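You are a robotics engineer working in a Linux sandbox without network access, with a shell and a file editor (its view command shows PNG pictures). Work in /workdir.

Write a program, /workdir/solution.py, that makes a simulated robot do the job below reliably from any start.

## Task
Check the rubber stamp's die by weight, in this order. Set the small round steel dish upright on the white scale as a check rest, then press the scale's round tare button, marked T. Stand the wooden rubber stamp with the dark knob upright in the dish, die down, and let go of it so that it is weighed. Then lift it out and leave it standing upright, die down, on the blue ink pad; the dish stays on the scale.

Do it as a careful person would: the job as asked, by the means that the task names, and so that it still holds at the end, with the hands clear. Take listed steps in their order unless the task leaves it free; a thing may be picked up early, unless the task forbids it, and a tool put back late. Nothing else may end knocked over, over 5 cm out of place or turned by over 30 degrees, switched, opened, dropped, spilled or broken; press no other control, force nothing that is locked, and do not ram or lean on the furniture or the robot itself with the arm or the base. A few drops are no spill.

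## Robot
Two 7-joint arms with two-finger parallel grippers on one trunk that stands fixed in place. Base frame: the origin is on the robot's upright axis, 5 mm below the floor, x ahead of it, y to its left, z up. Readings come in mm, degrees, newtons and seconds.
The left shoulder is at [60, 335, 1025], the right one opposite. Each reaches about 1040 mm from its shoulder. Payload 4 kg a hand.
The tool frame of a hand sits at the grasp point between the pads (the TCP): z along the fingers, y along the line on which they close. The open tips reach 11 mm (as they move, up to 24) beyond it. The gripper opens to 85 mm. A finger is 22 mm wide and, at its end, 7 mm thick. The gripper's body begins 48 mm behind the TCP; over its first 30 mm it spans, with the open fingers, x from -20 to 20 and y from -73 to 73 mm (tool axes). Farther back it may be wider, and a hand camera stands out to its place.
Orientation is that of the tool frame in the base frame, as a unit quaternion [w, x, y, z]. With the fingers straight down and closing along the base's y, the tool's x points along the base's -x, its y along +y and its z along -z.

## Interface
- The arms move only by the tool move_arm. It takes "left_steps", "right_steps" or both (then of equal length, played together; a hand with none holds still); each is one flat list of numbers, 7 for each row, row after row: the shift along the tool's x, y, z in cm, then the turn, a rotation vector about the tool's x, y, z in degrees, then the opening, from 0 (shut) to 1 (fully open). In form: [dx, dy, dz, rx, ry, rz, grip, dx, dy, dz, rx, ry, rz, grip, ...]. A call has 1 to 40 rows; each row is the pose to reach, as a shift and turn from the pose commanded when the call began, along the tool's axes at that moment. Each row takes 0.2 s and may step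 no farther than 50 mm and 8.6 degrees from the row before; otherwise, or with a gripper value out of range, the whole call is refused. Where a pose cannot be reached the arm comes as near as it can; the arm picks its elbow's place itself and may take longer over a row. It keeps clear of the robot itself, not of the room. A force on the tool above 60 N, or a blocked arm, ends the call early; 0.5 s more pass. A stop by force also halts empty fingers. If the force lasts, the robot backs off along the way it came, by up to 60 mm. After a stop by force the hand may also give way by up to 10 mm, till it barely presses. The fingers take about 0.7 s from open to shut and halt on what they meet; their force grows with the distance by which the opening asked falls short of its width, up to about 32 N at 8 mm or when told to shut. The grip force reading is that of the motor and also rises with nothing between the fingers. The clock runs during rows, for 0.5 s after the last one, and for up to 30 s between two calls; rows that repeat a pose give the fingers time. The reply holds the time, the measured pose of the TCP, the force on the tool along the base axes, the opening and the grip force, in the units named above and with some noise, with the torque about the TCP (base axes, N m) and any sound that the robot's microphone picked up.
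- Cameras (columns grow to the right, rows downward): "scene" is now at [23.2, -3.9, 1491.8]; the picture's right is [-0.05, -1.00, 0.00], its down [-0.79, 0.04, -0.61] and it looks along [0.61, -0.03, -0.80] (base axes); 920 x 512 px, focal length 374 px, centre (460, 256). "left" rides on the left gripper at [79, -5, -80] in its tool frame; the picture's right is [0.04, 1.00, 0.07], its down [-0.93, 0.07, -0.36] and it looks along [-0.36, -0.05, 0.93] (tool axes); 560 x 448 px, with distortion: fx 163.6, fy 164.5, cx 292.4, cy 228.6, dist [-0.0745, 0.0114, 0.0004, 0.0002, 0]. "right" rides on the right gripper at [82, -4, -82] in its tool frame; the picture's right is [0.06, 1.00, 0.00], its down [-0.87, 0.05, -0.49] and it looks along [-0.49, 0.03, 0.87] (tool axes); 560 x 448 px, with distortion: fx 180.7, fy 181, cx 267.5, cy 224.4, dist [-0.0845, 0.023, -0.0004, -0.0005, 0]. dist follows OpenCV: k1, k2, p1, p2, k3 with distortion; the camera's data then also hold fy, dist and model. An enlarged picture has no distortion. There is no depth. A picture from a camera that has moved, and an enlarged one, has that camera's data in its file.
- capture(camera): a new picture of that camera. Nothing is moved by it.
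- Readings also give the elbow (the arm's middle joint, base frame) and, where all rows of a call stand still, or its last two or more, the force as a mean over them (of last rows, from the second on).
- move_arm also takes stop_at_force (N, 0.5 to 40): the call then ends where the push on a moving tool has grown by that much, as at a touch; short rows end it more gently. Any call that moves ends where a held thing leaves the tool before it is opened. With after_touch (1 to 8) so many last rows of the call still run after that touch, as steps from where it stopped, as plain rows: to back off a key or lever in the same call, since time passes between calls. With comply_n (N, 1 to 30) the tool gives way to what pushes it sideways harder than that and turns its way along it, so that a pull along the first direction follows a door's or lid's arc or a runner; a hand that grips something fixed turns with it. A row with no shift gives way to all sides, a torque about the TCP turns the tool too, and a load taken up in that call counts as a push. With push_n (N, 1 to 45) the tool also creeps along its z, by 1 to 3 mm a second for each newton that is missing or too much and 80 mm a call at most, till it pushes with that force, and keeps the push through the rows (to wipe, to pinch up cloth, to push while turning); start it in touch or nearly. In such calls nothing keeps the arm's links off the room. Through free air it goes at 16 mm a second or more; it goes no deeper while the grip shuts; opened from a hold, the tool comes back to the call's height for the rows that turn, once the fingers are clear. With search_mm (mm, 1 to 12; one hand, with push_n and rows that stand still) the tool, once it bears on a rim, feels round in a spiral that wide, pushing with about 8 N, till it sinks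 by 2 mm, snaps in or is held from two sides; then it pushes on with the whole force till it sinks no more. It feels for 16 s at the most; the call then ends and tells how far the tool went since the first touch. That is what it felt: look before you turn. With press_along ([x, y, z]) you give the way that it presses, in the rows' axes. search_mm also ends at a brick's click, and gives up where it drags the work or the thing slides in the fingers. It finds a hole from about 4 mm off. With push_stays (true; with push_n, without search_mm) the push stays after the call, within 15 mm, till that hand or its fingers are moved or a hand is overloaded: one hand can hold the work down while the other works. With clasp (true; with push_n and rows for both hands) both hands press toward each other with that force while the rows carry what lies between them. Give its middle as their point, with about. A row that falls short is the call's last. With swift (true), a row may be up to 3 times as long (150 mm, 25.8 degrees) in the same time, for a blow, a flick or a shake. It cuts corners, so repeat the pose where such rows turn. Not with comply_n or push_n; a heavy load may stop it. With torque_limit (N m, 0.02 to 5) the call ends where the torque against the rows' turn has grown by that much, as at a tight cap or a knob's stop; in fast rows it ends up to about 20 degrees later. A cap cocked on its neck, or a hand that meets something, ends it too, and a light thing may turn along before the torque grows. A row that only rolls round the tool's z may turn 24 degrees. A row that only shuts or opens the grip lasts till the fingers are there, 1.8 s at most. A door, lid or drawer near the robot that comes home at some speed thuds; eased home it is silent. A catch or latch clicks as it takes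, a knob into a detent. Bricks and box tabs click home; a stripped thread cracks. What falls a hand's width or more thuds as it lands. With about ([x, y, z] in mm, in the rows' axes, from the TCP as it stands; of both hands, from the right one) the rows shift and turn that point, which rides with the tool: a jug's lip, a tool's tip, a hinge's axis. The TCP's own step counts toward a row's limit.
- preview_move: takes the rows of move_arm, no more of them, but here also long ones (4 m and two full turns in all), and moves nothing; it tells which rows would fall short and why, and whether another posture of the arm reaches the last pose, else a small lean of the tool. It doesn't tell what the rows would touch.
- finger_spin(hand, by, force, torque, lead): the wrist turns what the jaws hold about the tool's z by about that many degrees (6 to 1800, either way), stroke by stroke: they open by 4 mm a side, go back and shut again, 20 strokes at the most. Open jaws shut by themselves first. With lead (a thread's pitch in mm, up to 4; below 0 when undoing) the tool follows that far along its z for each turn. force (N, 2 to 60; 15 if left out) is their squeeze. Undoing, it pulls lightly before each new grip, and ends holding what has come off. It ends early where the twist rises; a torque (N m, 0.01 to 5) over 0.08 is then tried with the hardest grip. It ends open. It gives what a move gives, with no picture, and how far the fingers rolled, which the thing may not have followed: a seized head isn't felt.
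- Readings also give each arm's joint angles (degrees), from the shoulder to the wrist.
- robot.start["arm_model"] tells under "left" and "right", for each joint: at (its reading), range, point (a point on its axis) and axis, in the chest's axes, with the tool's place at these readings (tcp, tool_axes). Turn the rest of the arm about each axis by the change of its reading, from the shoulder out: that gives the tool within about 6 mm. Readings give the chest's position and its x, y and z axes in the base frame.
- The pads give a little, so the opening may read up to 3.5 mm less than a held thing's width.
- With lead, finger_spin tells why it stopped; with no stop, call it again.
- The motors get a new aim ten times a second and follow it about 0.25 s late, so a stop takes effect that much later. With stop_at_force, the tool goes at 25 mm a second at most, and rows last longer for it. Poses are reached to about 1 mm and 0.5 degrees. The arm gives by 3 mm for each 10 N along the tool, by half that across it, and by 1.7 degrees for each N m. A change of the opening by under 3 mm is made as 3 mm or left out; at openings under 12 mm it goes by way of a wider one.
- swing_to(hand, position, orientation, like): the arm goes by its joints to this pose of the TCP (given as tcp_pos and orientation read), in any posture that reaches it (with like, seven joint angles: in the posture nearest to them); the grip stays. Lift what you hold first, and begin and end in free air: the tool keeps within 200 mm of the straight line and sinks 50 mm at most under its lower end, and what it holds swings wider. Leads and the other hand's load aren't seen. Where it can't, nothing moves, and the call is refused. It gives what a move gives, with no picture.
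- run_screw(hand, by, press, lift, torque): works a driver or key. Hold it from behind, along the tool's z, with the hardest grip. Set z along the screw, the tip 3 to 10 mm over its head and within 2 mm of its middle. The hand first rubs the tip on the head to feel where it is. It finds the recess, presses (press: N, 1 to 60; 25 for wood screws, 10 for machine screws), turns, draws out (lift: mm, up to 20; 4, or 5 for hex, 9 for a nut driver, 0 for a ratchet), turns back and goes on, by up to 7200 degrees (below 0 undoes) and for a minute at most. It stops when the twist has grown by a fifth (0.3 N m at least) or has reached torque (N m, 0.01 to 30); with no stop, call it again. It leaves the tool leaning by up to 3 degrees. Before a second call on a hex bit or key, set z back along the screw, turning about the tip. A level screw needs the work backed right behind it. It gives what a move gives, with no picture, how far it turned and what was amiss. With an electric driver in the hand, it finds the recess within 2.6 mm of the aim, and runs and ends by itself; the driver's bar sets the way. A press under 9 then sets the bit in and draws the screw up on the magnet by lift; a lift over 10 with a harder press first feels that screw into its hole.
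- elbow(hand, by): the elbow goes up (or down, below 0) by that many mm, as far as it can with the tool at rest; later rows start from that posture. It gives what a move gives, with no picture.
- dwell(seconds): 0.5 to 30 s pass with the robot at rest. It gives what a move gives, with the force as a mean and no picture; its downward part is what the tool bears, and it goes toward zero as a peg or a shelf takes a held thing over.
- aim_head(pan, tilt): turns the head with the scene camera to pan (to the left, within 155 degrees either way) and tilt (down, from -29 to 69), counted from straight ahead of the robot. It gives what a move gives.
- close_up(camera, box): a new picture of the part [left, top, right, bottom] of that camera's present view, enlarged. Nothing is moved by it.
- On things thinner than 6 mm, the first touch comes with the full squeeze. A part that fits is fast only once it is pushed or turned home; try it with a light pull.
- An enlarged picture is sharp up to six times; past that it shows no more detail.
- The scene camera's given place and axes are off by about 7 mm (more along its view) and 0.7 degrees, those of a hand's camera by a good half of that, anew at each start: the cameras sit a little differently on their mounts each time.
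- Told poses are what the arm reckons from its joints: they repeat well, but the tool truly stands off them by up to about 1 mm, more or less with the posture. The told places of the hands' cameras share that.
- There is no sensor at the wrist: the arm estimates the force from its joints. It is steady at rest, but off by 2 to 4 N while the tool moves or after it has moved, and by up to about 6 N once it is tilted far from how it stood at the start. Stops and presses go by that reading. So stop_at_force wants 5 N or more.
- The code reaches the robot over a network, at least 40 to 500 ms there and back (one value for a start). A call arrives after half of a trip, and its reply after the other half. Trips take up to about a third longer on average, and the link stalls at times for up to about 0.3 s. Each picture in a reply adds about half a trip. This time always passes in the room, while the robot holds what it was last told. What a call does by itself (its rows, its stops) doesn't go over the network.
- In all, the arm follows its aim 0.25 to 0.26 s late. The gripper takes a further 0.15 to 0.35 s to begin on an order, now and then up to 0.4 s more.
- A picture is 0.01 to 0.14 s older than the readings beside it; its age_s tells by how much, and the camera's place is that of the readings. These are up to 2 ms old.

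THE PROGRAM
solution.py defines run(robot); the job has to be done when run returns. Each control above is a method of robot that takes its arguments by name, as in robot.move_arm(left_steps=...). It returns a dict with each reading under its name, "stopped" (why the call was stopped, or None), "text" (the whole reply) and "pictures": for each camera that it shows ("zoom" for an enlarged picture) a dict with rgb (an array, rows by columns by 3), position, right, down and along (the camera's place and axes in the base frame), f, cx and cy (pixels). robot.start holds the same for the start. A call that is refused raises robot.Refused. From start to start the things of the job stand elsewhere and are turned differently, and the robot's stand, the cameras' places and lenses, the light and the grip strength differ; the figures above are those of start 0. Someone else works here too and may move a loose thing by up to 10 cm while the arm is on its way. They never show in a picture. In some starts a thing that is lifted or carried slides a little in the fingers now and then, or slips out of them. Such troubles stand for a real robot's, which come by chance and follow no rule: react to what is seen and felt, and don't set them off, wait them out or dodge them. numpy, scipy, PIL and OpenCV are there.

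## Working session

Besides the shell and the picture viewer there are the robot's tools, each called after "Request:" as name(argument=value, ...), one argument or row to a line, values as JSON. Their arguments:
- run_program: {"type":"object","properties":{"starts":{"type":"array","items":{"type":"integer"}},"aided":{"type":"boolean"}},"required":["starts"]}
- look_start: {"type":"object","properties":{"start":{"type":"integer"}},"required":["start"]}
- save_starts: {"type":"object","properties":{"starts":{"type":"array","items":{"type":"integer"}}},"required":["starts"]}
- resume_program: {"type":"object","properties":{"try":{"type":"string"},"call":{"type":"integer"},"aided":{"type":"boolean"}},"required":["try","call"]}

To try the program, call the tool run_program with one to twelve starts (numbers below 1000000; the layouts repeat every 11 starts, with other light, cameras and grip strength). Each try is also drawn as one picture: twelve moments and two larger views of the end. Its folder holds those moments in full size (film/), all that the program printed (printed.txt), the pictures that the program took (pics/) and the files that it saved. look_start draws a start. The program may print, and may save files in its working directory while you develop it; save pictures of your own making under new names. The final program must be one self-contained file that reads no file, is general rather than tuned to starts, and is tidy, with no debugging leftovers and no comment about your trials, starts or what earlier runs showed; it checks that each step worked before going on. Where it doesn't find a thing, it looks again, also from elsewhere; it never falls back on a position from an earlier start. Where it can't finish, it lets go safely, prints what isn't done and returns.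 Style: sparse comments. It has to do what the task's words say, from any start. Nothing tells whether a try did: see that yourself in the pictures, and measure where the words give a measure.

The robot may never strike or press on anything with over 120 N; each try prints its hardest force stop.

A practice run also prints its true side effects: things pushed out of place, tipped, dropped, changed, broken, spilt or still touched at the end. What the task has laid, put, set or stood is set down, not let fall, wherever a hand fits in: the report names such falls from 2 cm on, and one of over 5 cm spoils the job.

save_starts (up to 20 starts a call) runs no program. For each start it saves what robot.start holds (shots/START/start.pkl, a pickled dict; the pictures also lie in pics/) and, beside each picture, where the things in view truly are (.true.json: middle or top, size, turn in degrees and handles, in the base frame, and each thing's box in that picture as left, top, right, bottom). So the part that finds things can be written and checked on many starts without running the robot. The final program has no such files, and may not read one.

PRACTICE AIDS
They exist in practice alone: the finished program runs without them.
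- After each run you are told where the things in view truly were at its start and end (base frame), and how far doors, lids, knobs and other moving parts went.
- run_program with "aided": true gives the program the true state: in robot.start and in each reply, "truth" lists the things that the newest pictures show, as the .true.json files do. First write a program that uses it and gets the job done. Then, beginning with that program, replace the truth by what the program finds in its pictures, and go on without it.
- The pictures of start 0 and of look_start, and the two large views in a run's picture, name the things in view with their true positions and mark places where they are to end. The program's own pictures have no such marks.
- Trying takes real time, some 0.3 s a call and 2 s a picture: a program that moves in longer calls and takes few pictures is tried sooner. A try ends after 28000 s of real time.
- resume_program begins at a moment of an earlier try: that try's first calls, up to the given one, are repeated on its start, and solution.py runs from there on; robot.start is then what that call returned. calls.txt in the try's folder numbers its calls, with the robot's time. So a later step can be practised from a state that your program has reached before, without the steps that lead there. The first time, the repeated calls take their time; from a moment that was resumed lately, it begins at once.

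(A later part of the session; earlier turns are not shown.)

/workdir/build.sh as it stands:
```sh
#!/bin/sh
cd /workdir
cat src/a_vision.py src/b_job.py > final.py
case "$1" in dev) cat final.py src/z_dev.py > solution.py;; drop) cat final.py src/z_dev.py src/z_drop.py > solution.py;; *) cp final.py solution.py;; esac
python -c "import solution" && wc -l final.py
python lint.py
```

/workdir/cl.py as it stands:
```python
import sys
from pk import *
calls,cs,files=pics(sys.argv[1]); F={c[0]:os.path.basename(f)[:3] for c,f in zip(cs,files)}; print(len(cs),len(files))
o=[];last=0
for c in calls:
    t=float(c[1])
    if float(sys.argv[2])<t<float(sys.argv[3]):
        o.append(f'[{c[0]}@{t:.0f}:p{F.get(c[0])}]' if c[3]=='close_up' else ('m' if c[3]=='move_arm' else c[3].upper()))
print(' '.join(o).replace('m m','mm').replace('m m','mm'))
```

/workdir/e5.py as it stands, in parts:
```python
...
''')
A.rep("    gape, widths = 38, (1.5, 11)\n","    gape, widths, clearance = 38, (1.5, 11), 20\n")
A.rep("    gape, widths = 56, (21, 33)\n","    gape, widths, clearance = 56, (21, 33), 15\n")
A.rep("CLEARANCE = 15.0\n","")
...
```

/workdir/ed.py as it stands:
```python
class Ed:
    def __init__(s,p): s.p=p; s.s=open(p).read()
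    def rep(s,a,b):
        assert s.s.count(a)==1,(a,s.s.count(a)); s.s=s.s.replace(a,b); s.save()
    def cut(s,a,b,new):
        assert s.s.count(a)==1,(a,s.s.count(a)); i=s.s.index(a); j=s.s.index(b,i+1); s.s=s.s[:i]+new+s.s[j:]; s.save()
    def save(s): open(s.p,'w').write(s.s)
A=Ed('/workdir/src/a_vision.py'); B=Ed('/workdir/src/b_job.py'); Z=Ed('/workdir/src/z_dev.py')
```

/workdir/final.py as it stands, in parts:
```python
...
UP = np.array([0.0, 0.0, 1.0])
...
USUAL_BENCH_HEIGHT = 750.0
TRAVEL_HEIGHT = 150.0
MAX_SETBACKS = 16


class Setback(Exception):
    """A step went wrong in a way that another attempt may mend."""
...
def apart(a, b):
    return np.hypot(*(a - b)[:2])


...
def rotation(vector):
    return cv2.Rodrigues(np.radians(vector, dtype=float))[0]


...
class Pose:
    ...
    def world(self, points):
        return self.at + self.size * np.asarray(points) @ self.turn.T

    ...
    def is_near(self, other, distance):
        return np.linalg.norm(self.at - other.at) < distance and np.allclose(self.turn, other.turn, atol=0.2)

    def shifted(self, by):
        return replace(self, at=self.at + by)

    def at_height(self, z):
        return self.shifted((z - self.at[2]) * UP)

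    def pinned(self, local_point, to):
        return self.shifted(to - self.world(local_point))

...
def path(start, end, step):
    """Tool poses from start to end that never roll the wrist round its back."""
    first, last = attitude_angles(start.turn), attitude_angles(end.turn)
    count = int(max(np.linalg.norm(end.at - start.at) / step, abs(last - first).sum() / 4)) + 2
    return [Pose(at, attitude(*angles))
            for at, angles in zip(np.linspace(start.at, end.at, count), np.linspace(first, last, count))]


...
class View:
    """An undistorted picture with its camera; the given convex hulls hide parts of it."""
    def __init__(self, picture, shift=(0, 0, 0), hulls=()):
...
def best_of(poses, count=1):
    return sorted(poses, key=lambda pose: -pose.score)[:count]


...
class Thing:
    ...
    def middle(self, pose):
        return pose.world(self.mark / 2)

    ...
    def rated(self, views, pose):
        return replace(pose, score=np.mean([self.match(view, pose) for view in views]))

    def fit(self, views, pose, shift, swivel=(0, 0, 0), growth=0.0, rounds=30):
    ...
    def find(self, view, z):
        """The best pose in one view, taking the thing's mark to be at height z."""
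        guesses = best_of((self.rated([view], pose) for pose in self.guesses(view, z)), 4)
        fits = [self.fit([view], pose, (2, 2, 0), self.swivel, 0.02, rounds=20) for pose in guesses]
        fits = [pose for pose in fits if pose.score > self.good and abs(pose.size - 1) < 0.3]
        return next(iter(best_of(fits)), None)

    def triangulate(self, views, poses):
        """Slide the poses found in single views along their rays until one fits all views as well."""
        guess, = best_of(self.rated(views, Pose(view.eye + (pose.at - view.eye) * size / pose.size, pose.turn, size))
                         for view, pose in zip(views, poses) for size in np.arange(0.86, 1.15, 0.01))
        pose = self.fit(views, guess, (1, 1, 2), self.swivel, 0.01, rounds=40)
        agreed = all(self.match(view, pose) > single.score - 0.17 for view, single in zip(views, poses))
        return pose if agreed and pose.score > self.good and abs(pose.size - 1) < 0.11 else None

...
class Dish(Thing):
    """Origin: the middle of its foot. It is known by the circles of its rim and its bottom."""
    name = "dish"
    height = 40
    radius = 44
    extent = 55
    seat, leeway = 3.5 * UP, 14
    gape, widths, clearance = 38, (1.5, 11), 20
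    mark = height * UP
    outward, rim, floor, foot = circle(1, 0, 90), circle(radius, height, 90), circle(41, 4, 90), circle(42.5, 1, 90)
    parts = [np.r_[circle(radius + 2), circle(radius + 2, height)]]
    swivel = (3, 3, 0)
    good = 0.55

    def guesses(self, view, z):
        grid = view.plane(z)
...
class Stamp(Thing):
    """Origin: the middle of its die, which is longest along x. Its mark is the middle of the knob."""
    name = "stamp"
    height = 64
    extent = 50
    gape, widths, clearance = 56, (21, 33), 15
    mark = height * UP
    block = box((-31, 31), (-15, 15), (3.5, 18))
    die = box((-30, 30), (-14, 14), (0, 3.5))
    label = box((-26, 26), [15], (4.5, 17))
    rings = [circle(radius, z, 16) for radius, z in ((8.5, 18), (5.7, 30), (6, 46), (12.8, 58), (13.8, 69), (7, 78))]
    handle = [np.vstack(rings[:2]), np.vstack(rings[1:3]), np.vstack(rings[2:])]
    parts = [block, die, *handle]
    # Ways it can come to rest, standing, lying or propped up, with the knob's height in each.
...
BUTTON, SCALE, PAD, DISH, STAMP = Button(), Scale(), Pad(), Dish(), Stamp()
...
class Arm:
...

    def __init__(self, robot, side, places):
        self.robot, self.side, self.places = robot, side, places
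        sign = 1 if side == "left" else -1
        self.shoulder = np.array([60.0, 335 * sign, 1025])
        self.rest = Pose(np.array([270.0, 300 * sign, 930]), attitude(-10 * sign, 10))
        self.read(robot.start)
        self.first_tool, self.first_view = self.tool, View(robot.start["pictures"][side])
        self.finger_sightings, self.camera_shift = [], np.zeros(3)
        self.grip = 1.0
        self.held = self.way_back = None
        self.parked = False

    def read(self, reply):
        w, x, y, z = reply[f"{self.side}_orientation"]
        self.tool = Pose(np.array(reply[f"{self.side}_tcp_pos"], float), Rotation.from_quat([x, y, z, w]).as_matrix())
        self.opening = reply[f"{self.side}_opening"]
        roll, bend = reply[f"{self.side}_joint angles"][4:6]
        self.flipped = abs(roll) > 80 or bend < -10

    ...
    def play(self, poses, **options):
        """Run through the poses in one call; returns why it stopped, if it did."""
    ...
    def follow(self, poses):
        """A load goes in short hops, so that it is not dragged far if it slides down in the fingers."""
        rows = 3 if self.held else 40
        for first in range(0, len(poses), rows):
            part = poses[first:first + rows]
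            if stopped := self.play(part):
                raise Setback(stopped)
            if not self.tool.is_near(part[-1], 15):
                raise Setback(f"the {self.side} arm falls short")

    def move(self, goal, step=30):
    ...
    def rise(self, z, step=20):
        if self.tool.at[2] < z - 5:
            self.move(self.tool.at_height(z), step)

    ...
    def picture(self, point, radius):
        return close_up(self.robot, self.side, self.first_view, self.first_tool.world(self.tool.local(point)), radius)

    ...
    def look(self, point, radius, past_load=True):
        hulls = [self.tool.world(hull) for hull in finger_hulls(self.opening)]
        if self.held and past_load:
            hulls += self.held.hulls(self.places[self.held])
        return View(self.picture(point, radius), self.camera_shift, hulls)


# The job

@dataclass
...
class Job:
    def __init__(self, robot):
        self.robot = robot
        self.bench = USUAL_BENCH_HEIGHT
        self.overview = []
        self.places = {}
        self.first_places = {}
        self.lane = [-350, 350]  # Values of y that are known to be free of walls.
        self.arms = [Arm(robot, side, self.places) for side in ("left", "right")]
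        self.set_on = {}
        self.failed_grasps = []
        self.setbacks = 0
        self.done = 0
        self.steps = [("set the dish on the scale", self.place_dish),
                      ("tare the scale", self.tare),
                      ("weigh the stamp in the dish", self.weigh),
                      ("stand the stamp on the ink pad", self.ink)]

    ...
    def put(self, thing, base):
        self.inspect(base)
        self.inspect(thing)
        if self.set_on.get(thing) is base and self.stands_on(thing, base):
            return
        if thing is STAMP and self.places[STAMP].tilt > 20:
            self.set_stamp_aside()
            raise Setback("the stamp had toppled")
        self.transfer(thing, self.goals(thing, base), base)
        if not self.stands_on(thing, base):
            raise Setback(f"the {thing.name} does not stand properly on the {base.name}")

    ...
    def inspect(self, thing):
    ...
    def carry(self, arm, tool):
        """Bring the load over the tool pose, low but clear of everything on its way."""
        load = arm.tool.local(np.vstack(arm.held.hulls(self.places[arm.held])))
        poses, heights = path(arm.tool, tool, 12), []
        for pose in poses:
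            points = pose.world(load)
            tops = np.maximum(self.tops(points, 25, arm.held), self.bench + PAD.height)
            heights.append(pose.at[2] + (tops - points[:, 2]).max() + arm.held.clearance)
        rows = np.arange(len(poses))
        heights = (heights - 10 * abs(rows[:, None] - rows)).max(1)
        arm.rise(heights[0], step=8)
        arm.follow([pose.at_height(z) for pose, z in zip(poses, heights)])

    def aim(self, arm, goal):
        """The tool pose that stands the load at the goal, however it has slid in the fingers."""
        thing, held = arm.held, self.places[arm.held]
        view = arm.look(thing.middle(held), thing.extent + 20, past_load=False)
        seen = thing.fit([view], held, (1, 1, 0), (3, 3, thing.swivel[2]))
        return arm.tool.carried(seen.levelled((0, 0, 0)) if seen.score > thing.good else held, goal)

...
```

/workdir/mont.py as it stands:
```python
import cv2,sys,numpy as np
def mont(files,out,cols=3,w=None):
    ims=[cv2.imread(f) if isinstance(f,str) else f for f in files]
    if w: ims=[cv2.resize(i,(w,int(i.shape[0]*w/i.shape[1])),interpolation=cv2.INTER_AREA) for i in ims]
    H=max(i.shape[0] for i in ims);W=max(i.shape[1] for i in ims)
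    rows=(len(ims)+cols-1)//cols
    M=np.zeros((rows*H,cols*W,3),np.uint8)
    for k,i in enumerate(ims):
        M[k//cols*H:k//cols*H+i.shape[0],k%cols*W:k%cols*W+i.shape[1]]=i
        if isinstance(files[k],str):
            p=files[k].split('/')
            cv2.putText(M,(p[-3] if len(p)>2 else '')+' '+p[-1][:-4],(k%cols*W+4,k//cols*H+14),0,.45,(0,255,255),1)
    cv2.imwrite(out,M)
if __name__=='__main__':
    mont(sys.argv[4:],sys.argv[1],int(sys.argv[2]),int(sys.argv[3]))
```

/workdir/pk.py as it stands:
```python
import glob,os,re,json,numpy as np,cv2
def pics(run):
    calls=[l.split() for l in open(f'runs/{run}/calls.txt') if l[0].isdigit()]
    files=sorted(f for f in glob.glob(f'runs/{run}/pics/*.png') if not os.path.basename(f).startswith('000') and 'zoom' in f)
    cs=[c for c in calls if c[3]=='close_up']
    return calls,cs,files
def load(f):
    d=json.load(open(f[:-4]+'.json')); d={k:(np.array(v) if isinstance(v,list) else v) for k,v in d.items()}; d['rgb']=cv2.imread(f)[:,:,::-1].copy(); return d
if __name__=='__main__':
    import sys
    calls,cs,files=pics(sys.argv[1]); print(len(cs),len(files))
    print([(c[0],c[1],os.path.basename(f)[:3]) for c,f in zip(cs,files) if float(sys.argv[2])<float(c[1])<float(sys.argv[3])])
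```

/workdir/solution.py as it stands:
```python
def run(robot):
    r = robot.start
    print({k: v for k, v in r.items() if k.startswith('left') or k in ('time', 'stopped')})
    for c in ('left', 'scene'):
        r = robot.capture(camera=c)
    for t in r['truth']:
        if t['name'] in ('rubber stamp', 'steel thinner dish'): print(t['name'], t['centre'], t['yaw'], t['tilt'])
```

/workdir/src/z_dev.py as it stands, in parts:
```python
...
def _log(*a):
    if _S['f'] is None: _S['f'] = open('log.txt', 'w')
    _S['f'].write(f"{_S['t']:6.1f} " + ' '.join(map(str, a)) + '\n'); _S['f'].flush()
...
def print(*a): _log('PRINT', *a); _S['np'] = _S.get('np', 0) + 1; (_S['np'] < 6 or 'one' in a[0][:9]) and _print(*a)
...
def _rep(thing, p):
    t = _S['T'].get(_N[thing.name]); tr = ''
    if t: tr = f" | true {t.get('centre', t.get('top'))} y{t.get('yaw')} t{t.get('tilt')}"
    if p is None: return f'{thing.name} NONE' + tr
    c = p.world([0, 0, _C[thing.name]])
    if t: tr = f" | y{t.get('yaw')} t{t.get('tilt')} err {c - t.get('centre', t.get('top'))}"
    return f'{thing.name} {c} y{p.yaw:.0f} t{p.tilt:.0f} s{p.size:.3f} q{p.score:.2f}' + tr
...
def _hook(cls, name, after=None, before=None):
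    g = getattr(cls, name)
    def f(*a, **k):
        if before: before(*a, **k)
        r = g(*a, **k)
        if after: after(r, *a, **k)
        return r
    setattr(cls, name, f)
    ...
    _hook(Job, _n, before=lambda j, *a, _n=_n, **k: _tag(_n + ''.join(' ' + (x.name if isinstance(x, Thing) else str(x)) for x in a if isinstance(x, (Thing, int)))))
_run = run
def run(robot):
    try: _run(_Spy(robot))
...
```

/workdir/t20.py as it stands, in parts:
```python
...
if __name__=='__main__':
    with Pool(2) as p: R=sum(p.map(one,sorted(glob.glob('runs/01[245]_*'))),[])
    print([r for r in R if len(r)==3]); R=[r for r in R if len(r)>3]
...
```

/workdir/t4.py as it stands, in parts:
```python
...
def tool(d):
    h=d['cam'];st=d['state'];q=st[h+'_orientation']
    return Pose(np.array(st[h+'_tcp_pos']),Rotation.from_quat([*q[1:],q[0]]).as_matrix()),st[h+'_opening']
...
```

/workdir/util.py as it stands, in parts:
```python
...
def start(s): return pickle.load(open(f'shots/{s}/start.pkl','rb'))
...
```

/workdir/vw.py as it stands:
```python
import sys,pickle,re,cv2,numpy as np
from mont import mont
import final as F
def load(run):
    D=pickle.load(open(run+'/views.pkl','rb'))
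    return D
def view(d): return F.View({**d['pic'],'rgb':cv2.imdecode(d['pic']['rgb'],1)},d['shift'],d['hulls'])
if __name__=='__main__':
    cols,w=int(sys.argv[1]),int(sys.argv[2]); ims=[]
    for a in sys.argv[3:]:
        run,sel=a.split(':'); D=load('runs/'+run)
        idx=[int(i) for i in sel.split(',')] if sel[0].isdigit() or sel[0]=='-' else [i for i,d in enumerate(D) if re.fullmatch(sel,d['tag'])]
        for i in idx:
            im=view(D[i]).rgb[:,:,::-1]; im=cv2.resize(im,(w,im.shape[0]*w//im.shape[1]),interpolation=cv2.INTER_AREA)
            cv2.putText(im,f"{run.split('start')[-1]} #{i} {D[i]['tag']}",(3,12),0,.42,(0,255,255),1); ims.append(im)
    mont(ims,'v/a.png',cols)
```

```bash
cd /workdir && cp final.py solution.py && cat > t22.py <<'EOF'
import vw,glob,re,numpy as np,sys,pickle
from final import *
np.set_printoptions(precision=1,suppress=True,linewidth=200)
E={'stamp':[],'dish':[]}; keep=[]
for run in sorted(glob.glob('runs/01[0-5]_*')+glob.glob('runs/00[7-9]_*')):
    try: L=open(run+'/log.txt').read().split('\n')
    except: continue
    D=None
    for a,b in zip(L,L[1:]):
        if a.endswith(' aim'):
            m=re.search(r'fit #(\d+) (\w+) .* t(\S+) err \[(.*)\]',b)
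            if m:
                e=np.array(m[4].split(),float); E[m[2]].append((e[2],run[5:],m[1],m[3]))
                if run>='runs/012':
                    D=D or vw.load(run); keep.append((m[2],run,e,D[int(m[1])]))
for k,v in E.items():
    print(k,len(v),np.percentile([a[0] for a in v],[0,10,50,75,90,100])); print([(float(a[0]),)+a[1:] for a in sorted(v) if a[0]>6.5])
pickle.dump(keep,open('aims.pkl','wb'))
EOF
python t22.py
```

```text
stamp 193 [-3.4 -0.8  1.4  3.1  4.7 12.4]
[(7.0, '008_start29', '71', '1'), (8.3, '015_start99', '76', '1'), (8.5, '014_start86', '136', '1'), (8.5, '015_start99', '60', '1'), (9.1, '014_start91', '85', '0'), (10.2, '011_start61', '64', '2'), (12.4, '013_start84', '104', '0')]
dish 103 [-5.2 -2.4 -0.3  0.6  1.5  7.8]
[(7.8, '011_start62', '17', '2')]
```

```bash
cd /workdir && cat > t23.py <<'EOF'
import vw,pickle,numpy as np,time
from final import *
from multiprocessing import Pool
np.set_printoptions(precision=1,suppress=True,linewidth=200)
K=pickle.load(open('aims.pkl','rb'))
def one(k):
    name,run,e,d=k; th,n,c={'stamp':(STAMP,'rubber stamp',39),'dish':(DISH,'steel thinner dish',20)}[name]
    t=d['truth'][n]; v=vw.view(d); true=Pose(np.array(t['centre'],float),rotation(t['yaw']*UP)).pinned((0,0,c),np.array(t['centre'],float))
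    o=[]
    for dz in (0,8,16):
        t0=time.time()
        g,=best_of(th.rated([v],true.shifted((dz-s)*UP)) for s in range(0,22,3))
        p=th.fit([v],g,(1,1,2),(3,3,th.swivel[2]),rounds=20)
        o.append((p.world((0,0,c))[2]-t['centre'][2],apart(p.world((0,0,c)),np.array(t['centre'])),p.score,p.tilt-t['tilt'],time.time()-t0))
    return name,o
if __name__=='__main__':
    with Pool(2) as p: R=p.map(one,K)
    for n in ('stamp','dish'):
        A=np.array([o for m,o in R if m==n]); print(n,len(A),A[...,4].mean())
        for j in range(3): print('  dz',np.percentile(A[:,j,0],[0,5,50,95,100]),'xy',np.percentile(A[:,j,1],[50,95,100]),'q',np.percentile(A[:,j,2]*100,[0,5,50]),'tilt',np.percentile(A[:,j,3],[50,95,100]))
EOF
time python t23.py
```

```text
stamp 116 0.539889829597254
  dz [-18.6  -4.   -1.1   3.6   6.4] xy [ 1.   3.4 22.6] q [30.2 57.4 85. ] tilt [0.8 2.7 3.5]
  dz [-10.7  -3.   -0.9   4.7  15.2] xy [ 0.9  3.3 17. ] q [23.8 52.4 84.9] tilt [0.9 3.1 4.7]
  dz [-7.7 -2.9 -0.4  6.2 20.6] xy [ 0.9  2.4 12.6] q [16.6 59.9 85. ] tilt [0.9 3.2 3.9]
dish 50 0.12852403004964194
  dz [-5.4 -2.4 -0.3  1.4  2.1] xy [1.2 2.  2.9] q [61.1 74.4 78.9] tilt [-0.1  0.6  0.8]
  dz [-5.4 -2.4 -0.3  1.4  2. ] xy [1.2 2.  3. ] q [61.1 74.4 78.9] tilt [-0.1  0.6  0.7]
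  dz [-5.3 -2.3 -0.3  1.4  2.2] xy [1.2 2.  2.9] q [61.  74.5 78.9] tilt [-0.1  0.6  0.8]
real	1m45.661s
user	3m26.413s
sys	0m0.485s
```

```bash
cd /workdir && cat > t24.py <<'EOF'
from t23 import *
from mont import mont
if __name__=='__main__':
    K=[k for k in K if k[0]=='stamp']
    with Pool(2) as p: R=p.map(one,K)
    A=np.array([o for m,o in R]); F=A.reshape(-1,5)
    for lo,hi in((0,.6),(.6,.7),(.7,.8),(.8,1)):
        S=F[(F[:,2]>lo)&(F[:,2]<=hi)]; print(lo,len(S),np.percentile(S[:,0],[0,5,50,95,100]),S[:,1].max())
    ims=[]
    for i in np.argsort(A[:,:,2].mean(1))[:10]:
        im=cv2.resize(vw.view(K[i][3]).rgb[:,:,::-1],(300,240),interpolation=cv2.INTER_AREA); cv2.putText(im,f'{K[i][1][5:]} {A[i,:,2].mean():.2f} {A[i,:,0]}',(3,12),0,.4,(0,0,255),1); ims.append(im)
    mont(ims,'v/a.png',5)
EOF
python t24.py
```

```text
0 21 [-18.6 -16.3   1.7  15.7  20.6] 22.55432084039241
0.6 6 [5.2 5.5 6.8 7.5 7.6] 8.375705739577048
0.7 16 [-2.7 -2.2 -0.1  2.3  3.6] 1.4513847865289486
0.8 305 [-7.7 -2.9 -1.   2.9  5.4] 3.1862101574958963
```

View /workdir/v/a.png

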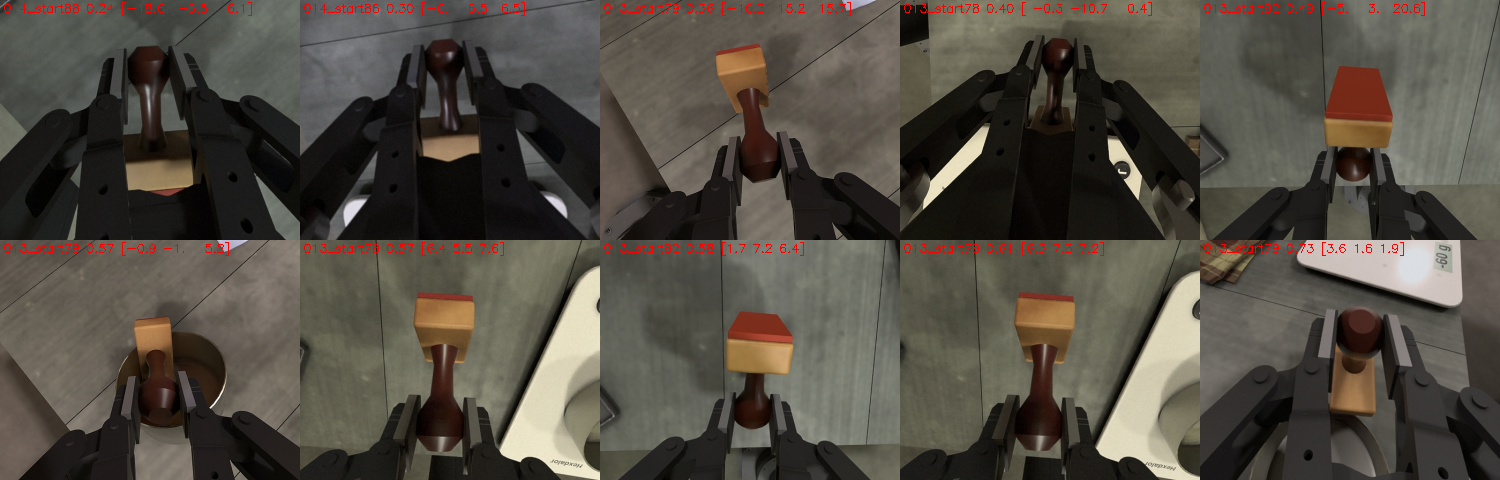

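```bash
cd /workdir && sed -n '316,335p' runs/018_start31009/calls.txt | sed 's/ s move_arm//' | tr '\n' ';'; python cl.py 018_start31009 760 1230 | sed -E 's/\[[0-9]+@[0-9]+:p[0-9]+\] (\[)/\1/g'; cat > probe.py <<'EOF'
def run(robot):
    r = robot.start
    print({k: v for k, v in r.items() if k.startswith('left') or k in ('time', 'stopped')}); print([l for l in r['text'].split('\n') if not l.startswith(('left','right','chest','head','truth'))])
    print(robot.start.get('arm_model',{}).get('left') and [j['range'] for j in robot.start['arm_model']['left']['joints']])
EOF
cp probe.py solution.py
```

```text
316 651.0;317 652.6;318 654.2;319 655.8;320 657.5;321 659.1;322 660.7;323 662.4;324 664.1;325 665.6;326 666.8;327 668.5;328 670.7;329 672.9;330 675.1;331 676.7;332 678.6;333 680.7;334 682.7;335 683.2 s close_up;229 229
[377@760:p426] m [380@764:p429] m [382@767:p431] m [384@771:p433] SWING_TO AIM_HEAD CAPTURE [389@779:p438] [390@780:p439] m [393@795:p442] m [396@800:p445] SWING_TO m [400@809:p449] m [403@812:p452] SWING_TO m [407@822:p457] m [410@826:p460] mmm [414@838:p464] mmmmmmmmmmmm [427@862:p477] m [430@865:p481] m [433@869:p484] m [436@873:p487] m [439@879:p490] SWING_TO m [443@892:p494] m [446@895:p497] SWING_TO m [450@906:p501] m [453@910:p504] SWING_TO m [457@920:p509] m [460@924:p512] SWING_TO m [464@934:p516] m [467@939:p519] mmm [471@950:p523] mmm [475@957:p527] m [478@961:p531] m [481@964:p534] m [484@968:p537] m [487@974:p540] SWING_TO m [491@987:p544] m [494@992:p547] SWING_TO m [498@1002:p551] m [501@1007:p554] SWING_TO m [505@1018:p559] m [508@1022:p562] SWING_TO m [512@1033:p566] m [515@1038:p569] mmm [519@1048:p573] mmmmmmmmmm [530@1069:p585] m [533@1073:p588] m [536@1076:p591] m [539@1081:p594] m [542@1087:p597] SWING_TO m [546@1100:p601] m [549@1105:p604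] SWING_TO m [553@1115:p608] m [556@1119:p611] SWING_TO m [560@1130:p616] m [563@1134:p619] SWING_TO m [567@1145:p623] m [570@1149:p626] mmm [574@1159:p630] mmmmmmmmmmmmmmmm [592@1189:p649] mmmmmm SWING_TO m [602@1216:p659] m [605@1221:p662] SWING_TO
```

Request:
resume_program(
  try="018_start31009",
  call=324,
)

```text
start 31009: the program crashed; ended at 664 s after 0 calls; force stops 0; side effects: thinner dish tipped; ink pad was pushed out of place; stamp is still touched; picture: runs/021_start31009/film.png
truly, at the start (base frame, mm): steel thinner dish middle [647.0, -511.0, 775.0], turned -57.0 degrees; kitchen scale middle [661.0, -125.0, 764.0], turned -90.0 degrees; kitchen scale tare button middle [575.0, -180.0, 774.0], slid to -0.0 (shut 0.0, open 2.0); rubber stamp middle [574.0, 107.0, 794.0], turned 100.0 degrees; ink pad top [676.0, 427.0, 769.0], turned 87.0 degrees; checked cloth middle [823.0, -191.0, 758.0], its own corners [[790.0, -59.0, 758.0], [769.0, -326.0, 758.0], [745.0, -297.0, 759.0], [813.0, -46.0, 759.0]], 50% lying open; rubber band middle [707.0, -665.0, 757.0]; rubber band middle [722.0, -692.0, 756.0]
truly, at the end (base frame, mm): steel thinner dish middle [673.0, 431.0, 802.0], turned 46.0 degrees; kitchen scale middle [660.0, -151.0, 764.0], turned -94.0 degrees; kitchen scale tare button middle [571.0, -201.0, 774.0], slid to -0.0 (shut 0.0, open 2.0); rubber stamp middle [669.0, 451.0, 829.0], turned 100.0 degrees; ink pad top [655.0, 514.0, 769.0], turned 95.0 degrees; ink pad middle [620.0, 511.0, 763.0], turned 95.0 degrees; blue and white rag middle [948.0, 188.0, 763.0], its own corners [[803.0, 363.0, 756.0], [771.0, 133.0, 756.0], [1048.0, 51.0, 756.0], [1086.0, 221.0, 756.0]], 52% lying open
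truly, parts that move: kitchen scale tare button slides from 0 (shut) to 2 (open) mm: -0 at the start, -0 to -0 on the way, -0 at the end; left bench drawer slides from 0 (shut) to 320 (open) mm: 0 at the start, 0 to 0 on the way, 0 at the end
{'stopped': None, 'time': 664.0, 'left_tcp_pos': [663.6, 460.1, 852.7], 'left_orientation': [0.035, 0.959, -0.112, 0.259], 'left_wrist_force': [0.3, -3.9, 3.2], 'left_wrist_torque': [-0.16, 0.2, -0.27], 'left_opening': 28.1, 'left_gripper_force': 33.8, 'left_joint angles': [-47.8, 49.2, -45.8, 96.2, 42.9, 23.2, -1.8], 'left_elbow': [266.2, 568.1, 1303.0], "left joints allow a turn about the tool's z of": [200.0, -260.0]}
['time: 664.0']
Traceback (most recent call last):
  File "solution.py", line 4, in run
    print(robot.start.get('arm_model',{}).get('left') and [j['range'] for j in robot.start['arm_model']['left']['joints']])
                                                                               ~~~~~~~~~~~~~~~~~~~~~~~~~~~~~~~~^^^^^^^^^^
KeyError: 'joints'
```

```bash
cd /workdir && cat > probe.py <<'EOF'
def show(r):
    print([v for k, v in r.items() if k.startswith('left') or k in ('time', 'stopped')], [l for l in r['text'].split('\n') if not l.startswith(('left','right','chest','head','truth'))])
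def run(robot):
    show(robot.start)
    robot.aim_head(pan=50, tilt=35); robot.capture(camera='scene')
    show(robot.move_arm(left_steps=[0.8, 0, -1.4, 0, 0, 0, 0]))
EOF
cp probe.py solution.py
```

```text
(no output)
```

Request:
resume_program(
  try="018_start31009",
  call=326,
)

```text
start 31009: the program ran to its end; ended at 671 s after 3 calls; force stops 0; side effects: ink pad was pushed out of place; stamp is still touched; ink upper door is still touched; picture: runs/022_start31009/film.png
truly, at the start (base frame, mm): steel thinner dish middle [647.0, -511.0, 775.0], turned -57.0 degrees; kitchen scale middle [661.0, -125.0, 764.0], turned -90.0 degrees; kitchen scale tare button middle [575.0, -180.0, 774.0], slid to -0.0 (shut 0.0, open 2.0); rubber stamp middle [574.0, 107.0, 794.0], turned 100.0 degrees; ink pad top [676.0, 427.0, 769.0], turned 87.0 degrees; checked cloth middle [823.0, -191.0, 758.0], its own corners [[790.0, -59.0, 758.0], [769.0, -326.0, 758.0], [745.0, -297.0, 759.0], [813.0, -46.0, 759.0]], 50% lying open; rubber band middle [707.0, -665.0, 757.0]; rubber band middle [722.0, -692.0, 756.0]
truly, at the end (base frame, mm): steel thinner dish middle [664.0, 364.0, 775.0], turned 36.0 degrees; kitchen scale middle [660.0, -151.0, 764.0], turned -94.0 degrees; rubber stamp middle [659.0, 477.0, 825.0], turned 99.0 degrees; ink pad top [655.0, 514.0, 769.0], turned 95.0 degrees; ink pad middle [620.0, 511.0, 763.0], turned 95.0 degrees; blue and white rag middle [948.0, 188.0, 763.0], its own corners [[803.0, 363.0, 756.0], [771.0, 133.0, 756.0], [1048.0, 51.0, 756.0], [1086.0, 221.0, 756.0]], 52% lying open; straight plastic sliver middle [1074.0, 548.0, 760.0], its own corners [[1109.0, 543.0, 759.0], [1040.0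, 551.0, 756.0], [1041.0, 553.0, 767.0], [1105.0, 547.0, 757.0]], 69% lying open
truly, parts that move: kitchen scale tare button slides from 0 (shut) to 2 (open) mm: -0 at the start, -0 to -0 on the way, -0 at the end
[None, 666.8, [659.8, 490.4, 849.1], [0.036, 0.958, -0.124, 0.255], [0.8, 0.6, -1.3], [-0.13, 0.06, -0.15], 28.1, 33.9, [-52.3, 52.0, -48.9, 93.6, 42.1, 26.4, 4.9], [255.2, 595.1, 1288.0], [190.0, -260.0]] ['time: 666.8', 'the left forearm leant on something, up to 57 N', 'hardest press of base, trunk or arm so far: 56 N']
['stopped in row 1 (left hand): the arm was blocked (forearm on something outside); the commanded pose is now the measured one', 671.1, [655.0, 486.8, 849.2], [0.044, 0.96, -0.123, 0.249], [2.1, -0.1, 1.8], [-0.23, 0.31, -0.29], 28.1, 33.7, [-52.6, 51.9, -49.5, 93.8, 41.0, 27.5, 5.4], [253.0, 594.9, 1287.9], [190.0, -260.0]] ['time: 671.1', 'the left forearm leant on something, up to 62 N', 'hardest press of base, trunk or arm so far: 61 N', 'stops so far: 1', 'stopped in row 1 (left hand): the arm was blocked (forearm on something outside); the commanded pose is now the measured one']
```

```bash
cd /workdir && cp final.py solution.py; grep -lE "leant|hardest press|blocked" runs/*/log.txt; cat > t25.py <<'EOF'
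import glob,re,numpy as np,vw,sys
np.set_printoptions(precision=0,suppress=True,linewidth=200)
for run in sorted(glob.glob('runs/'+sys.argv[1]),key=lambda r:int(r.split('start')[1])%11):
    rows={'l':[],'r':[]}; tag=''; pad=None
    for l in open(run+'/log.txt'):
        m=re.search(r' (?:mo|sw|el) ([lr]) \d+ \S* ?\[(.*?)\] \[(.*?)\] o .* J \[(.*?)\] E \[(.*?)\]',l)
        if m: rows[m[1]].append((tag,*[np.array(m[i].split(),float) for i in (2,3,4,5)]))
        elif l[7:8].isalpha(): tag=l[7:].strip()
        m=re.search(r'TRI .* ink pad \[(.*?)\]',l)
        if m: pad=np.array(m[1].split(),float)
    b=max(rows['l'],key=lambda r:r[4][1]); print(int(run.split('start')[1])%11,'pad',pad[:2],*b,'| R',min(r[4][1] for r in rows['r']))
EOF
python t25.py '015_*' | tr -s ' '; ls runs/022_start31009/pics/*scene.png; python - <<'EOF'
import pickle
s=pickle.load(open('/workdir/shots/2007/start.pkl','rb')); print(s['arm_model']['left'])
EOF
```

```text
0 pad [676. 425.] carry [675. 425. 852.] [-13. 20. 0.] [-32. 47. -33. 86. 26. 36. 6.] [ 314. 495. 1316.] | R -444.0
1 pad [635. 205.] inspect stamp [270. 300. 930.] [-10. 10. 0.] [ -6. -11. -10. 141. -5. 40. 9.] [ -24. 327. 1437.] | R -430.0
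2 pad [750. 599.] set_down [746. 600. 827.] [14. 30. 0.] [-39. 56. -31. 74. 41. 28. -19.] [ 328. 554. 1260.] | R -392.0
3 pad [675. 568.] set_down [675. 568. 845.] [ 8. 20. 0.] [-42. 51. -34. 79. 34. 39. -9.] [ 297. 550. 1294.] | R -383.0
4 pad [603. 270.] inspect stamp [600. 271. 906.] [-22. 20. 0.] [-14. 31. -24. 100. 12. 32. 8.] [ 265. 388. 1388.] | R -399.0
5 pad [651. 435.] confirm stamp [629. 235. 815.] [-60. 30. 0.] [-31. 54. -44. 95. 16. 27. 52.] [ 346. 509. 1277.] | R -424.0
6 pad [667. 354.] confirm stamp [746. 306. 815.] [-15. 30. 0.] [-10. 50. -14. 86. 6. 16. 13.] [ 373. 391. 1299.] | R -351.0
7 pad [742. 370.] carry [740. 369. 838.] [ 0. 20. 0.] [ -9. 49. -10. 75. 10. 37. -3.] [ 373. 387. 1301.] | R -385.0
8 pad [615. 397.] set_down [613. 399. 845.] [-15. 20. 0.] [-26. 38. -21. 101. 10. 25. 17.] [ 288. 448. 1358.] | R -394.0
8 pad [615. 396.] set_down [612. 398. 852.] [-15. 20. 0.] [-27. 37. -22. 101. 10. 26. 18.] [ 283. 451. 1361.] | R -391.0
9 pad [611. 256.] pick stamp [678. 82. 906.] [-59. 30. 0.] [-11. 50. -45. 78. 20. 40. 32.] [ 375. 397. 1296.] | R -426.0
10 pad [616. 465.] carry [614. 464. 854.] [ 9. 20. 0.] [-20. 36. -7. 100. 6. 25. 0.] [ 288. 417. 1367.] | R -341.0
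runs/022_start31009/pics/378_scene.png
{'at': [-11.73, 25.96, -41.93, 79.99, 17.22, 80.47, 149.86], 'range': [[-175.0, 175.0], [-126.0, 126.0], [-175.0, 175.0], [2.0, 145.0], [-175.0, 175.0], [-117.0, 117.0], [-175.0, 175.0]], 'point': [[60.0, 330.0, -128.4], [58.9, 335.3, 0.0], [147.8, 360.2, 189.2], [235.2, 373.5, 380.2], [410.2, 264.9, 347.8], [500.5, 212.3, 330.4], [500.5, 212.0, 162.9]], 'axis': [[0.0, 0.0, -1.0], [-0.2032, 0.9791, 0.0], [0.4286, 0.089, 0.8991], [0.4371, 0.8505, -0.2925], [0.8532, -0.495, -0.1644], [0.5018, 0.865, -0.0005], [0.0008, -0.001, -1.0]], 'slides': [False, False, False, False, False, False, False], 'tcp': [500.7, 211.9, 20.9], 'tool_axes': [[-1.0, -0.0004, -0.0008], [-0.0004, 1.0, -0.001], [0.0008, -0.001, -1.0]]}
```

```bash
cd /workdir && python mont.py v/a.png 4 400 $(ls runs/022_start31009/pics/*scene.png | tail -1) $(for n in 99 100 101 102 103 104 105 106 96 97 98; do ls runs/015_start$n/pics/00[1-9]_scene.png | head -1; done)
```

```text
(no output)
```

View /workdir/v/a.png

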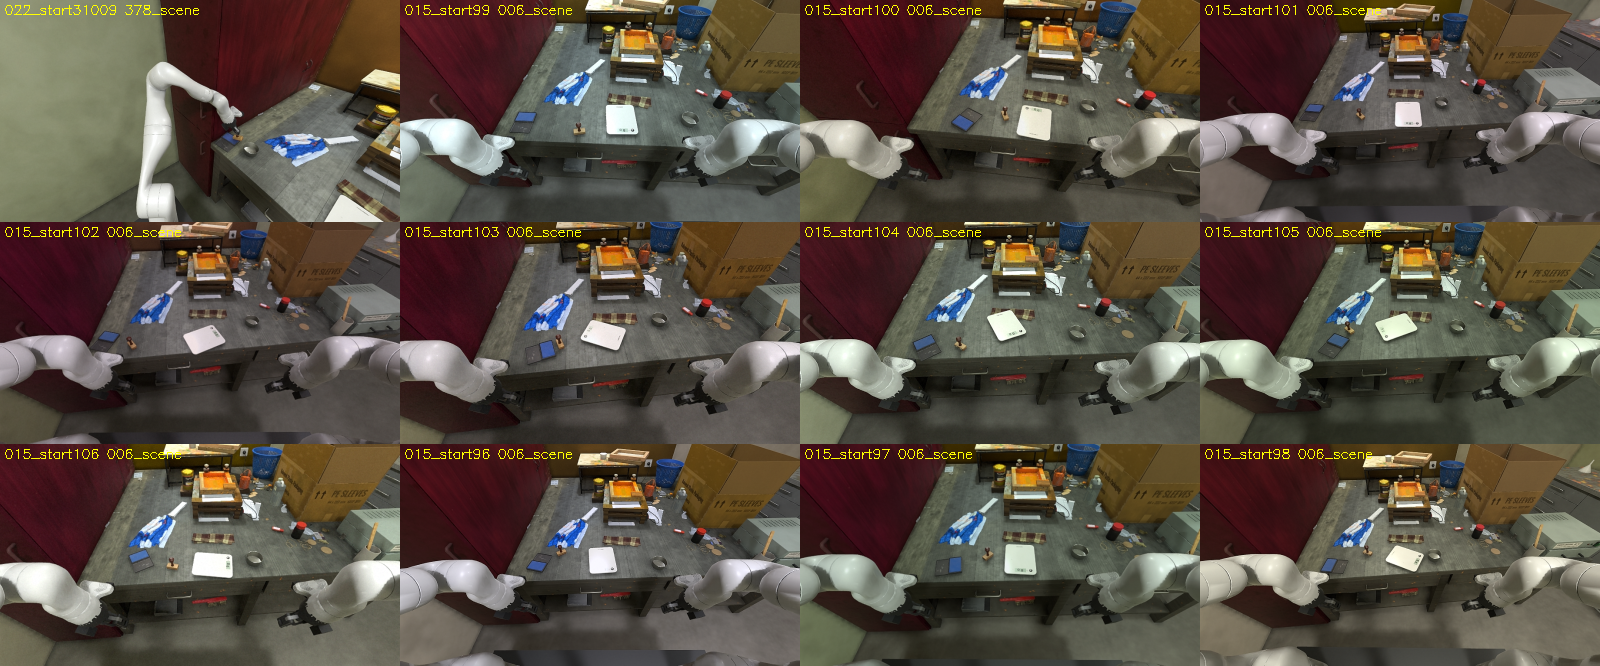

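```bash
cd /workdir && cat > probe.py <<'EOF'
def show(r):
    print([r[k] for k in ('time','left_tcp_pos','left_orientation','left_joint angles','left_elbow','left_opening','stopped')], [l for l in r['text'].split('\n') if not l.startswith(('time','left','right','chest','head','truth'))])
def run(robot):
    show(robot.start)
    for by in (30, 30, 30):
        try: show(robot.elbow(hand='left', by=by))
        except robot.Refused as e: print('refused', e)
    show(robot.move_arm(left_steps=[0,-1.2,0,0,0,0,0, 0,-2.4,0,0,0,0,0, 0,-3.6,0,0,0,0,0]))
EOF
cp probe.py solution.py
```

```text
(no output)
```

Request:
resume_program(
  try="018_start31009",
  call=324,
)

```text
start 31009: the program ran to its end; ended at 672 s after 4 calls; force stops 0; side effects: ink pad was pushed out of place; stamp is still touched; picture: runs/023_start31009/film.png
truly, at the start (base frame, mm): steel thinner dish middle [647.0, -511.0, 775.0], turned -57.0 degrees; kitchen scale middle [661.0, -125.0, 764.0], turned -90.0 degrees; kitchen scale tare button middle [575.0, -180.0, 774.0], slid to -0.0 (shut 0.0, open 2.0); rubber stamp middle [574.0, 107.0, 794.0], turned 100.0 degrees; ink pad top [676.0, 427.0, 769.0], turned 87.0 degrees; checked cloth middle [823.0, -191.0, 758.0], its own corners [[790.0, -59.0, 758.0], [769.0, -326.0, 758.0], [745.0, -297.0, 759.0], [813.0, -46.0, 759.0]], 50% lying open; rubber band middle [707.0, -665.0, 757.0]; rubber band middle [722.0, -692.0, 756.0]
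truly, at the end (base frame, mm): steel thinner dish middle [659.0, 370.0, 775.0], turned 28.0 degrees; kitchen scale middle [660.0, -151.0, 764.0], turned -94.0 degrees; kitchen scale tare button middle [571.0, -201.0, 774.0], slid to -0.0 (shut 0.0, open 2.0); rubber stamp middle [676.0, 490.0, 826.0], turned 100.0 degrees; ink pad top [655.0, 514.0, 769.0], turned 95.0 degrees; ink pad middle [620.0, 511.0, 763.0], turned 95.0 degrees; straight plastic sliver middle [1074.0, 548.0, 760.0], its own corners [[1109.0, 543.0, 759.0], [1040.0, 551.0, 756.0], [1041.0, 553.0, 767.0], [1105.0, 547.0, 757.0]], 69% lying open; blue and white rag middle [948.0, 188.0, 763.0], its own corners [[803.0, 363.0, 756.0], [771.0, 133.0, 756.0], [1048.0, 51.0, 756.0], [1086.0, 221.0, 756.0]], 52% lying open
truly, parts that move: kitchen scale tare button slides from 0 (shut) to 2 (open) mm: -0 at the start, -0 to -0 on the way, -0 at the end
[664.0, [663.6, 460.1, 852.7], [0.035, 0.959, -0.112, 0.259], [-47.8, 49.2, -45.8, 96.2, 42.9, 23.2, -1.8], [266.2, 568.1, 1303.0], 28.1, None] []
[666.4, [663.5, 461.1, 853.1], [0.035, 0.959, -0.111, 0.26], [-39.9, 44.0, -30.9, 96.6, 12.0, 18.3, 24.0], [279.0, 521.1, 1329.8], 28.4, None] []
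[669.2, [663.6, 461.4, 853.0], [0.034, 0.959, -0.111, 0.26], [-28.2, 40.4, -11.7, 97.1, -28.1, 20.0, 58.7], [297.2, 463.2, 1346.1], 28.4, None] []
[670.5, [663.6, 461.4, 853.0], [0.034, 0.959, -0.111, 0.26], [-28.2, 40.4, -11.8, 97.1, -28.1, 20.0, 58.7], [297.2, 463.2, 1346.1], 28.1, None] []
[672.0, [670.7, 498.8, 849.8], [0.03, 0.959, -0.11, 0.258], [-31.0, 42.5, -11.2, 92.9, -26.8, 23.0, 60.1], [299.9, 480.9, 1335.9], 28.4, None] []
```

```bash
cd /workdir && cp final.py solution.py; P=runs/018_start31009/pics; python mont.py v/a.png 5 310 $(for n in 460 464 504 519 523 554 573 611 630 649; do echo $P/${n}_zoom.png; done)
```

```text
(no output)
```

View /workdir/v/a.png

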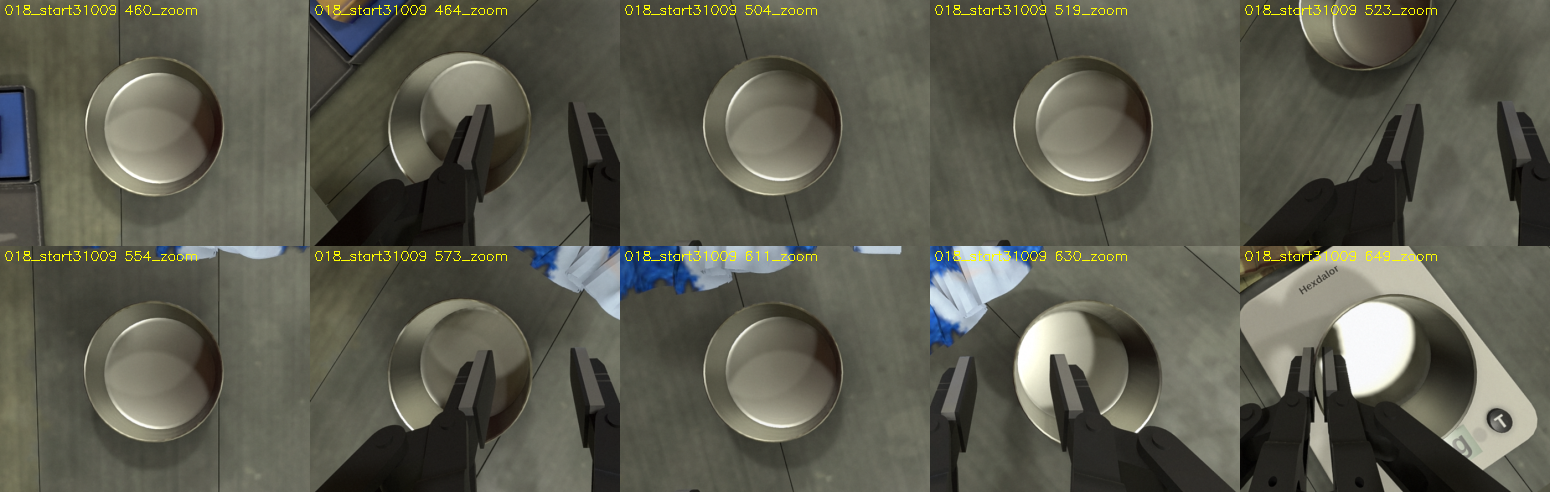

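```bash
cd /workdir && cat > e43.py <<'EOF'
from ed import *
A.rep('''TRAVEL_HEIGHT = 150.0
''','''TRAVEL_HEIGHT = 150.0
LOAD_CLEARANCE = 22.0
HOP_ROWS = 3
''')
A.rep("gape, widths, clearance = 38, (1.5, 11), 20","gape, widths = 38, (1.5, 11)")
A.rep("gape, widths, clearance = 56, (21, 33), 15","gape, widths = 56, (21, 33)")
B.rep('''    def __init__(self, robot, side, places):
        self.robot, self.side, self.places = robot, side, places''','''    def __init__(self, robot, side, places, lane):
        self.robot, self.side, self.places, self.lane = robot, side, places, lane''')
B.rep("Arm(robot, side, self.places)","Arm(robot, side, self.places, self.lane)")
B.rep('''        self.opening = reply[f"{self.side}_opening"]
''','''        self.opening, self.elbow = reply[f"{self.side}_opening"], reply[f"{self.side}_elbow"]
''')
B.rep("rows = 3 if self.held else 40","rows = HOP_ROWS if self.held else 40")
B.rep('''            if stopped := self.play(part):
                raise Setback(stopped)
            if not self.tool.is_near(part[-1], 15):
                raise Setback(f"the {self.side} arm falls short")
''','''            stopped = self.play(part)
            self.tuck_elbow()
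            if stopped or not self.tool.is_near(part[-1], 15):
                raise Setback(stopped or f"the {self.side} arm falls short")

    def tuck_elbow(self):
        if not min(self.lane) - 50 < self.elbow[1] < max(self.lane) + 50:
            self.read(self.robot.elbow(hand=self.side, by=60))
''')
B.rep('''        self.inspect(base)
        self.inspect(thing)
        if self.set_on''','''        for involved in dict.fromkeys((base, DISH, thing)):
            self.inspect(involved)
        if self.set_on''')
B.cut('''        poses, heights = path(arm.tool, tool, 12), []''','''    def aim(self''','''        poses, heights, crossing = path(arm.tool, tool, 12), [], []
        for pose in poses:
            points = pose.world(load)
            tops = self.tops(points, 25, arm.held)
            crossing.append(tops.max() > self.bench)
            heights.append(pose.at[2] + (np.maximum(tops, self.bench + 8) - points[:, 2]).max() + LOAD_CLEARANCE)
        rows = np.arange(len(poses))
        heights = (heights - 10 * abs(rows[:, None] - rows)).max(1)
        arm.rise(heights[0], step=8)
        for first in rows[::HOP_ROWS]:
            hop = slice(first, first + HOP_ROWS)
            if any(crossing[hop]) and (sag := self.track_sag(arm)):
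                heights += sag
                arm.rise(arm.tool.at[2] + sag, step=8)
            arm.follow([pose.at_height(z) for pose, z in zip(poses[hop], heights[hop])])

    def track_sag(self, arm):
        """Note and return how far the load is seen to have slid down in the fingers."""
        thing, held, view = arm.held, self.places[arm.held], arm.look_at_load()
        guess, = best_of(thing.rated([view], held.shifted(-drop * UP)) for drop in range(0, 22, 3))
        seen = thing.fit([view], guess, (1, 1, 2), thing.swivel, rounds=15)
        sag = thing.middle(held)[2] - thing.middle(seen)[2]
        if seen.score < thing.good + 0.1 or sag < 6:
            return 0
        self.places[thing] = held.shifted(-sag * UP)
        return sag

''')
B.rep('''        thing, held = arm.held, self.places[arm.held]
        view = arm.look(thing.middle(held), thing.extent + 20, past_load=False)
''','''        thing, held, view = arm.held, self.places[arm.held], arm.look_at_load()
''')
B.rep('''        return View(self.picture(point, radius), self.camera_shift, hulls)
''','''        return View(self.picture(point, radius), self.camera_shift, hulls)

    def look_at_load(self):
        return self.look(self.held.middle(self.places[self.held]), self.held.extent + 20, past_load=False)
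''')
Z.rep("_run = run\n","_hook(Job, 'track_sag', lambda r, j, a: _log('  SAG', round(r, 1), _rep(a.held, j.places[a.held])))\n_run = run\n")
EOF
python e43.py && ./build.sh dev && cat > t26.py <<'EOF'
import vw,glob,re,numpy as np,sys
from final import *
from multiprocessing import Pool
np.set_printoptions(precision=1,suppress=True)
def one(run):
    D=vw.load(run); out=[]
    for l in open(run+'/log.txt'):
        m=re.search(r'TRI \[(\d+), (\d+)\] stamp \[',l)
        if not m: continue
        I=[int(m[1]),int(m[2])]; T=D[I[1]]['truth']; c=np.array(T['steel thinner dish']['centre']); b=T['kitchen scale']['centre'][2]-9
        if apart(c,np.array(T['rubber stamp']['centre']))>40: continue
        S=[]
        for i in I:
            p=DISH.find(vw.view(D[i-1]),b+48)
            if p: v=vw.view(D[i]); S.append((v,DISH.fit([v],p,(1,1,0),DISH.swivel,.01),p.score))
        p=len(S)==2 and DISH.triangulate(*list(zip(*S))[:2])
        out.append((run[5:],I,len(S),T['rubber stamp']['tilt']) if not p else (min(s[2] for s in S),p.score,*(p.world([0,0,20])-c),p.tilt-T['steel thinner dish']['tilt']))
        if len(out)>=1 and 'runs/014' not in run: break
    return out
if __name__=='__main__':
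    with Pool(2) as p: R=sum(p.map(one,sorted(glob.glob('runs/01[245]_*'))),[])
    print([r for r in R if len(r)==4]); R=np.array([r for r in R if len(r)>4]); R[:,:2]*=100; print(len(R)); print(np.percentile(R,[0,10,50,90,100],0))
EOF
time python t26.py
```

```text
1146 final.py
NAME varied 328
NAME votes 466
NAME drawbacks 960
NAME votes 462
NAME varied 326
NAME trouble 785
[]
50
[[70.9 73.8 -0.9 -1.8 -2.9  0.1]
 [74.2 75.9 -0.5 -1.1 -2.   0.3]
 [77.  77.9  0.4 -0.2 -0.4  0.5]
 [80.8 79.9  1.3  0.9  1.   0.8]
 [82.1 82.5  2.   1.5  2.3  1. ]]
real	1m50.762s
user	3m31.074s
sys	0m4.991s
```

```bash
cd /workdir && cat > src/z_sag.py <<'EOF'
# ---- practice only: make the program's belief of the load's height wrong
import os as _os
_R = np.random.default_rng(int.from_bytes(_os.urandom(4), 'big'))
def _fool(r, j, arm, thing, grasp):
    if _R.random() < .5:
        d = _R.uniform(10, 16); j.places[thing] = j.places[thing].shifted(d * UP); _log('  FOOL', round(d, 1))
_hook(Job, 'pick', _fool)
EOF
cat final.py src/z_dev.py src/z_sag.py > solution.py && python -c "import solution"
```

```text
(no output)
```

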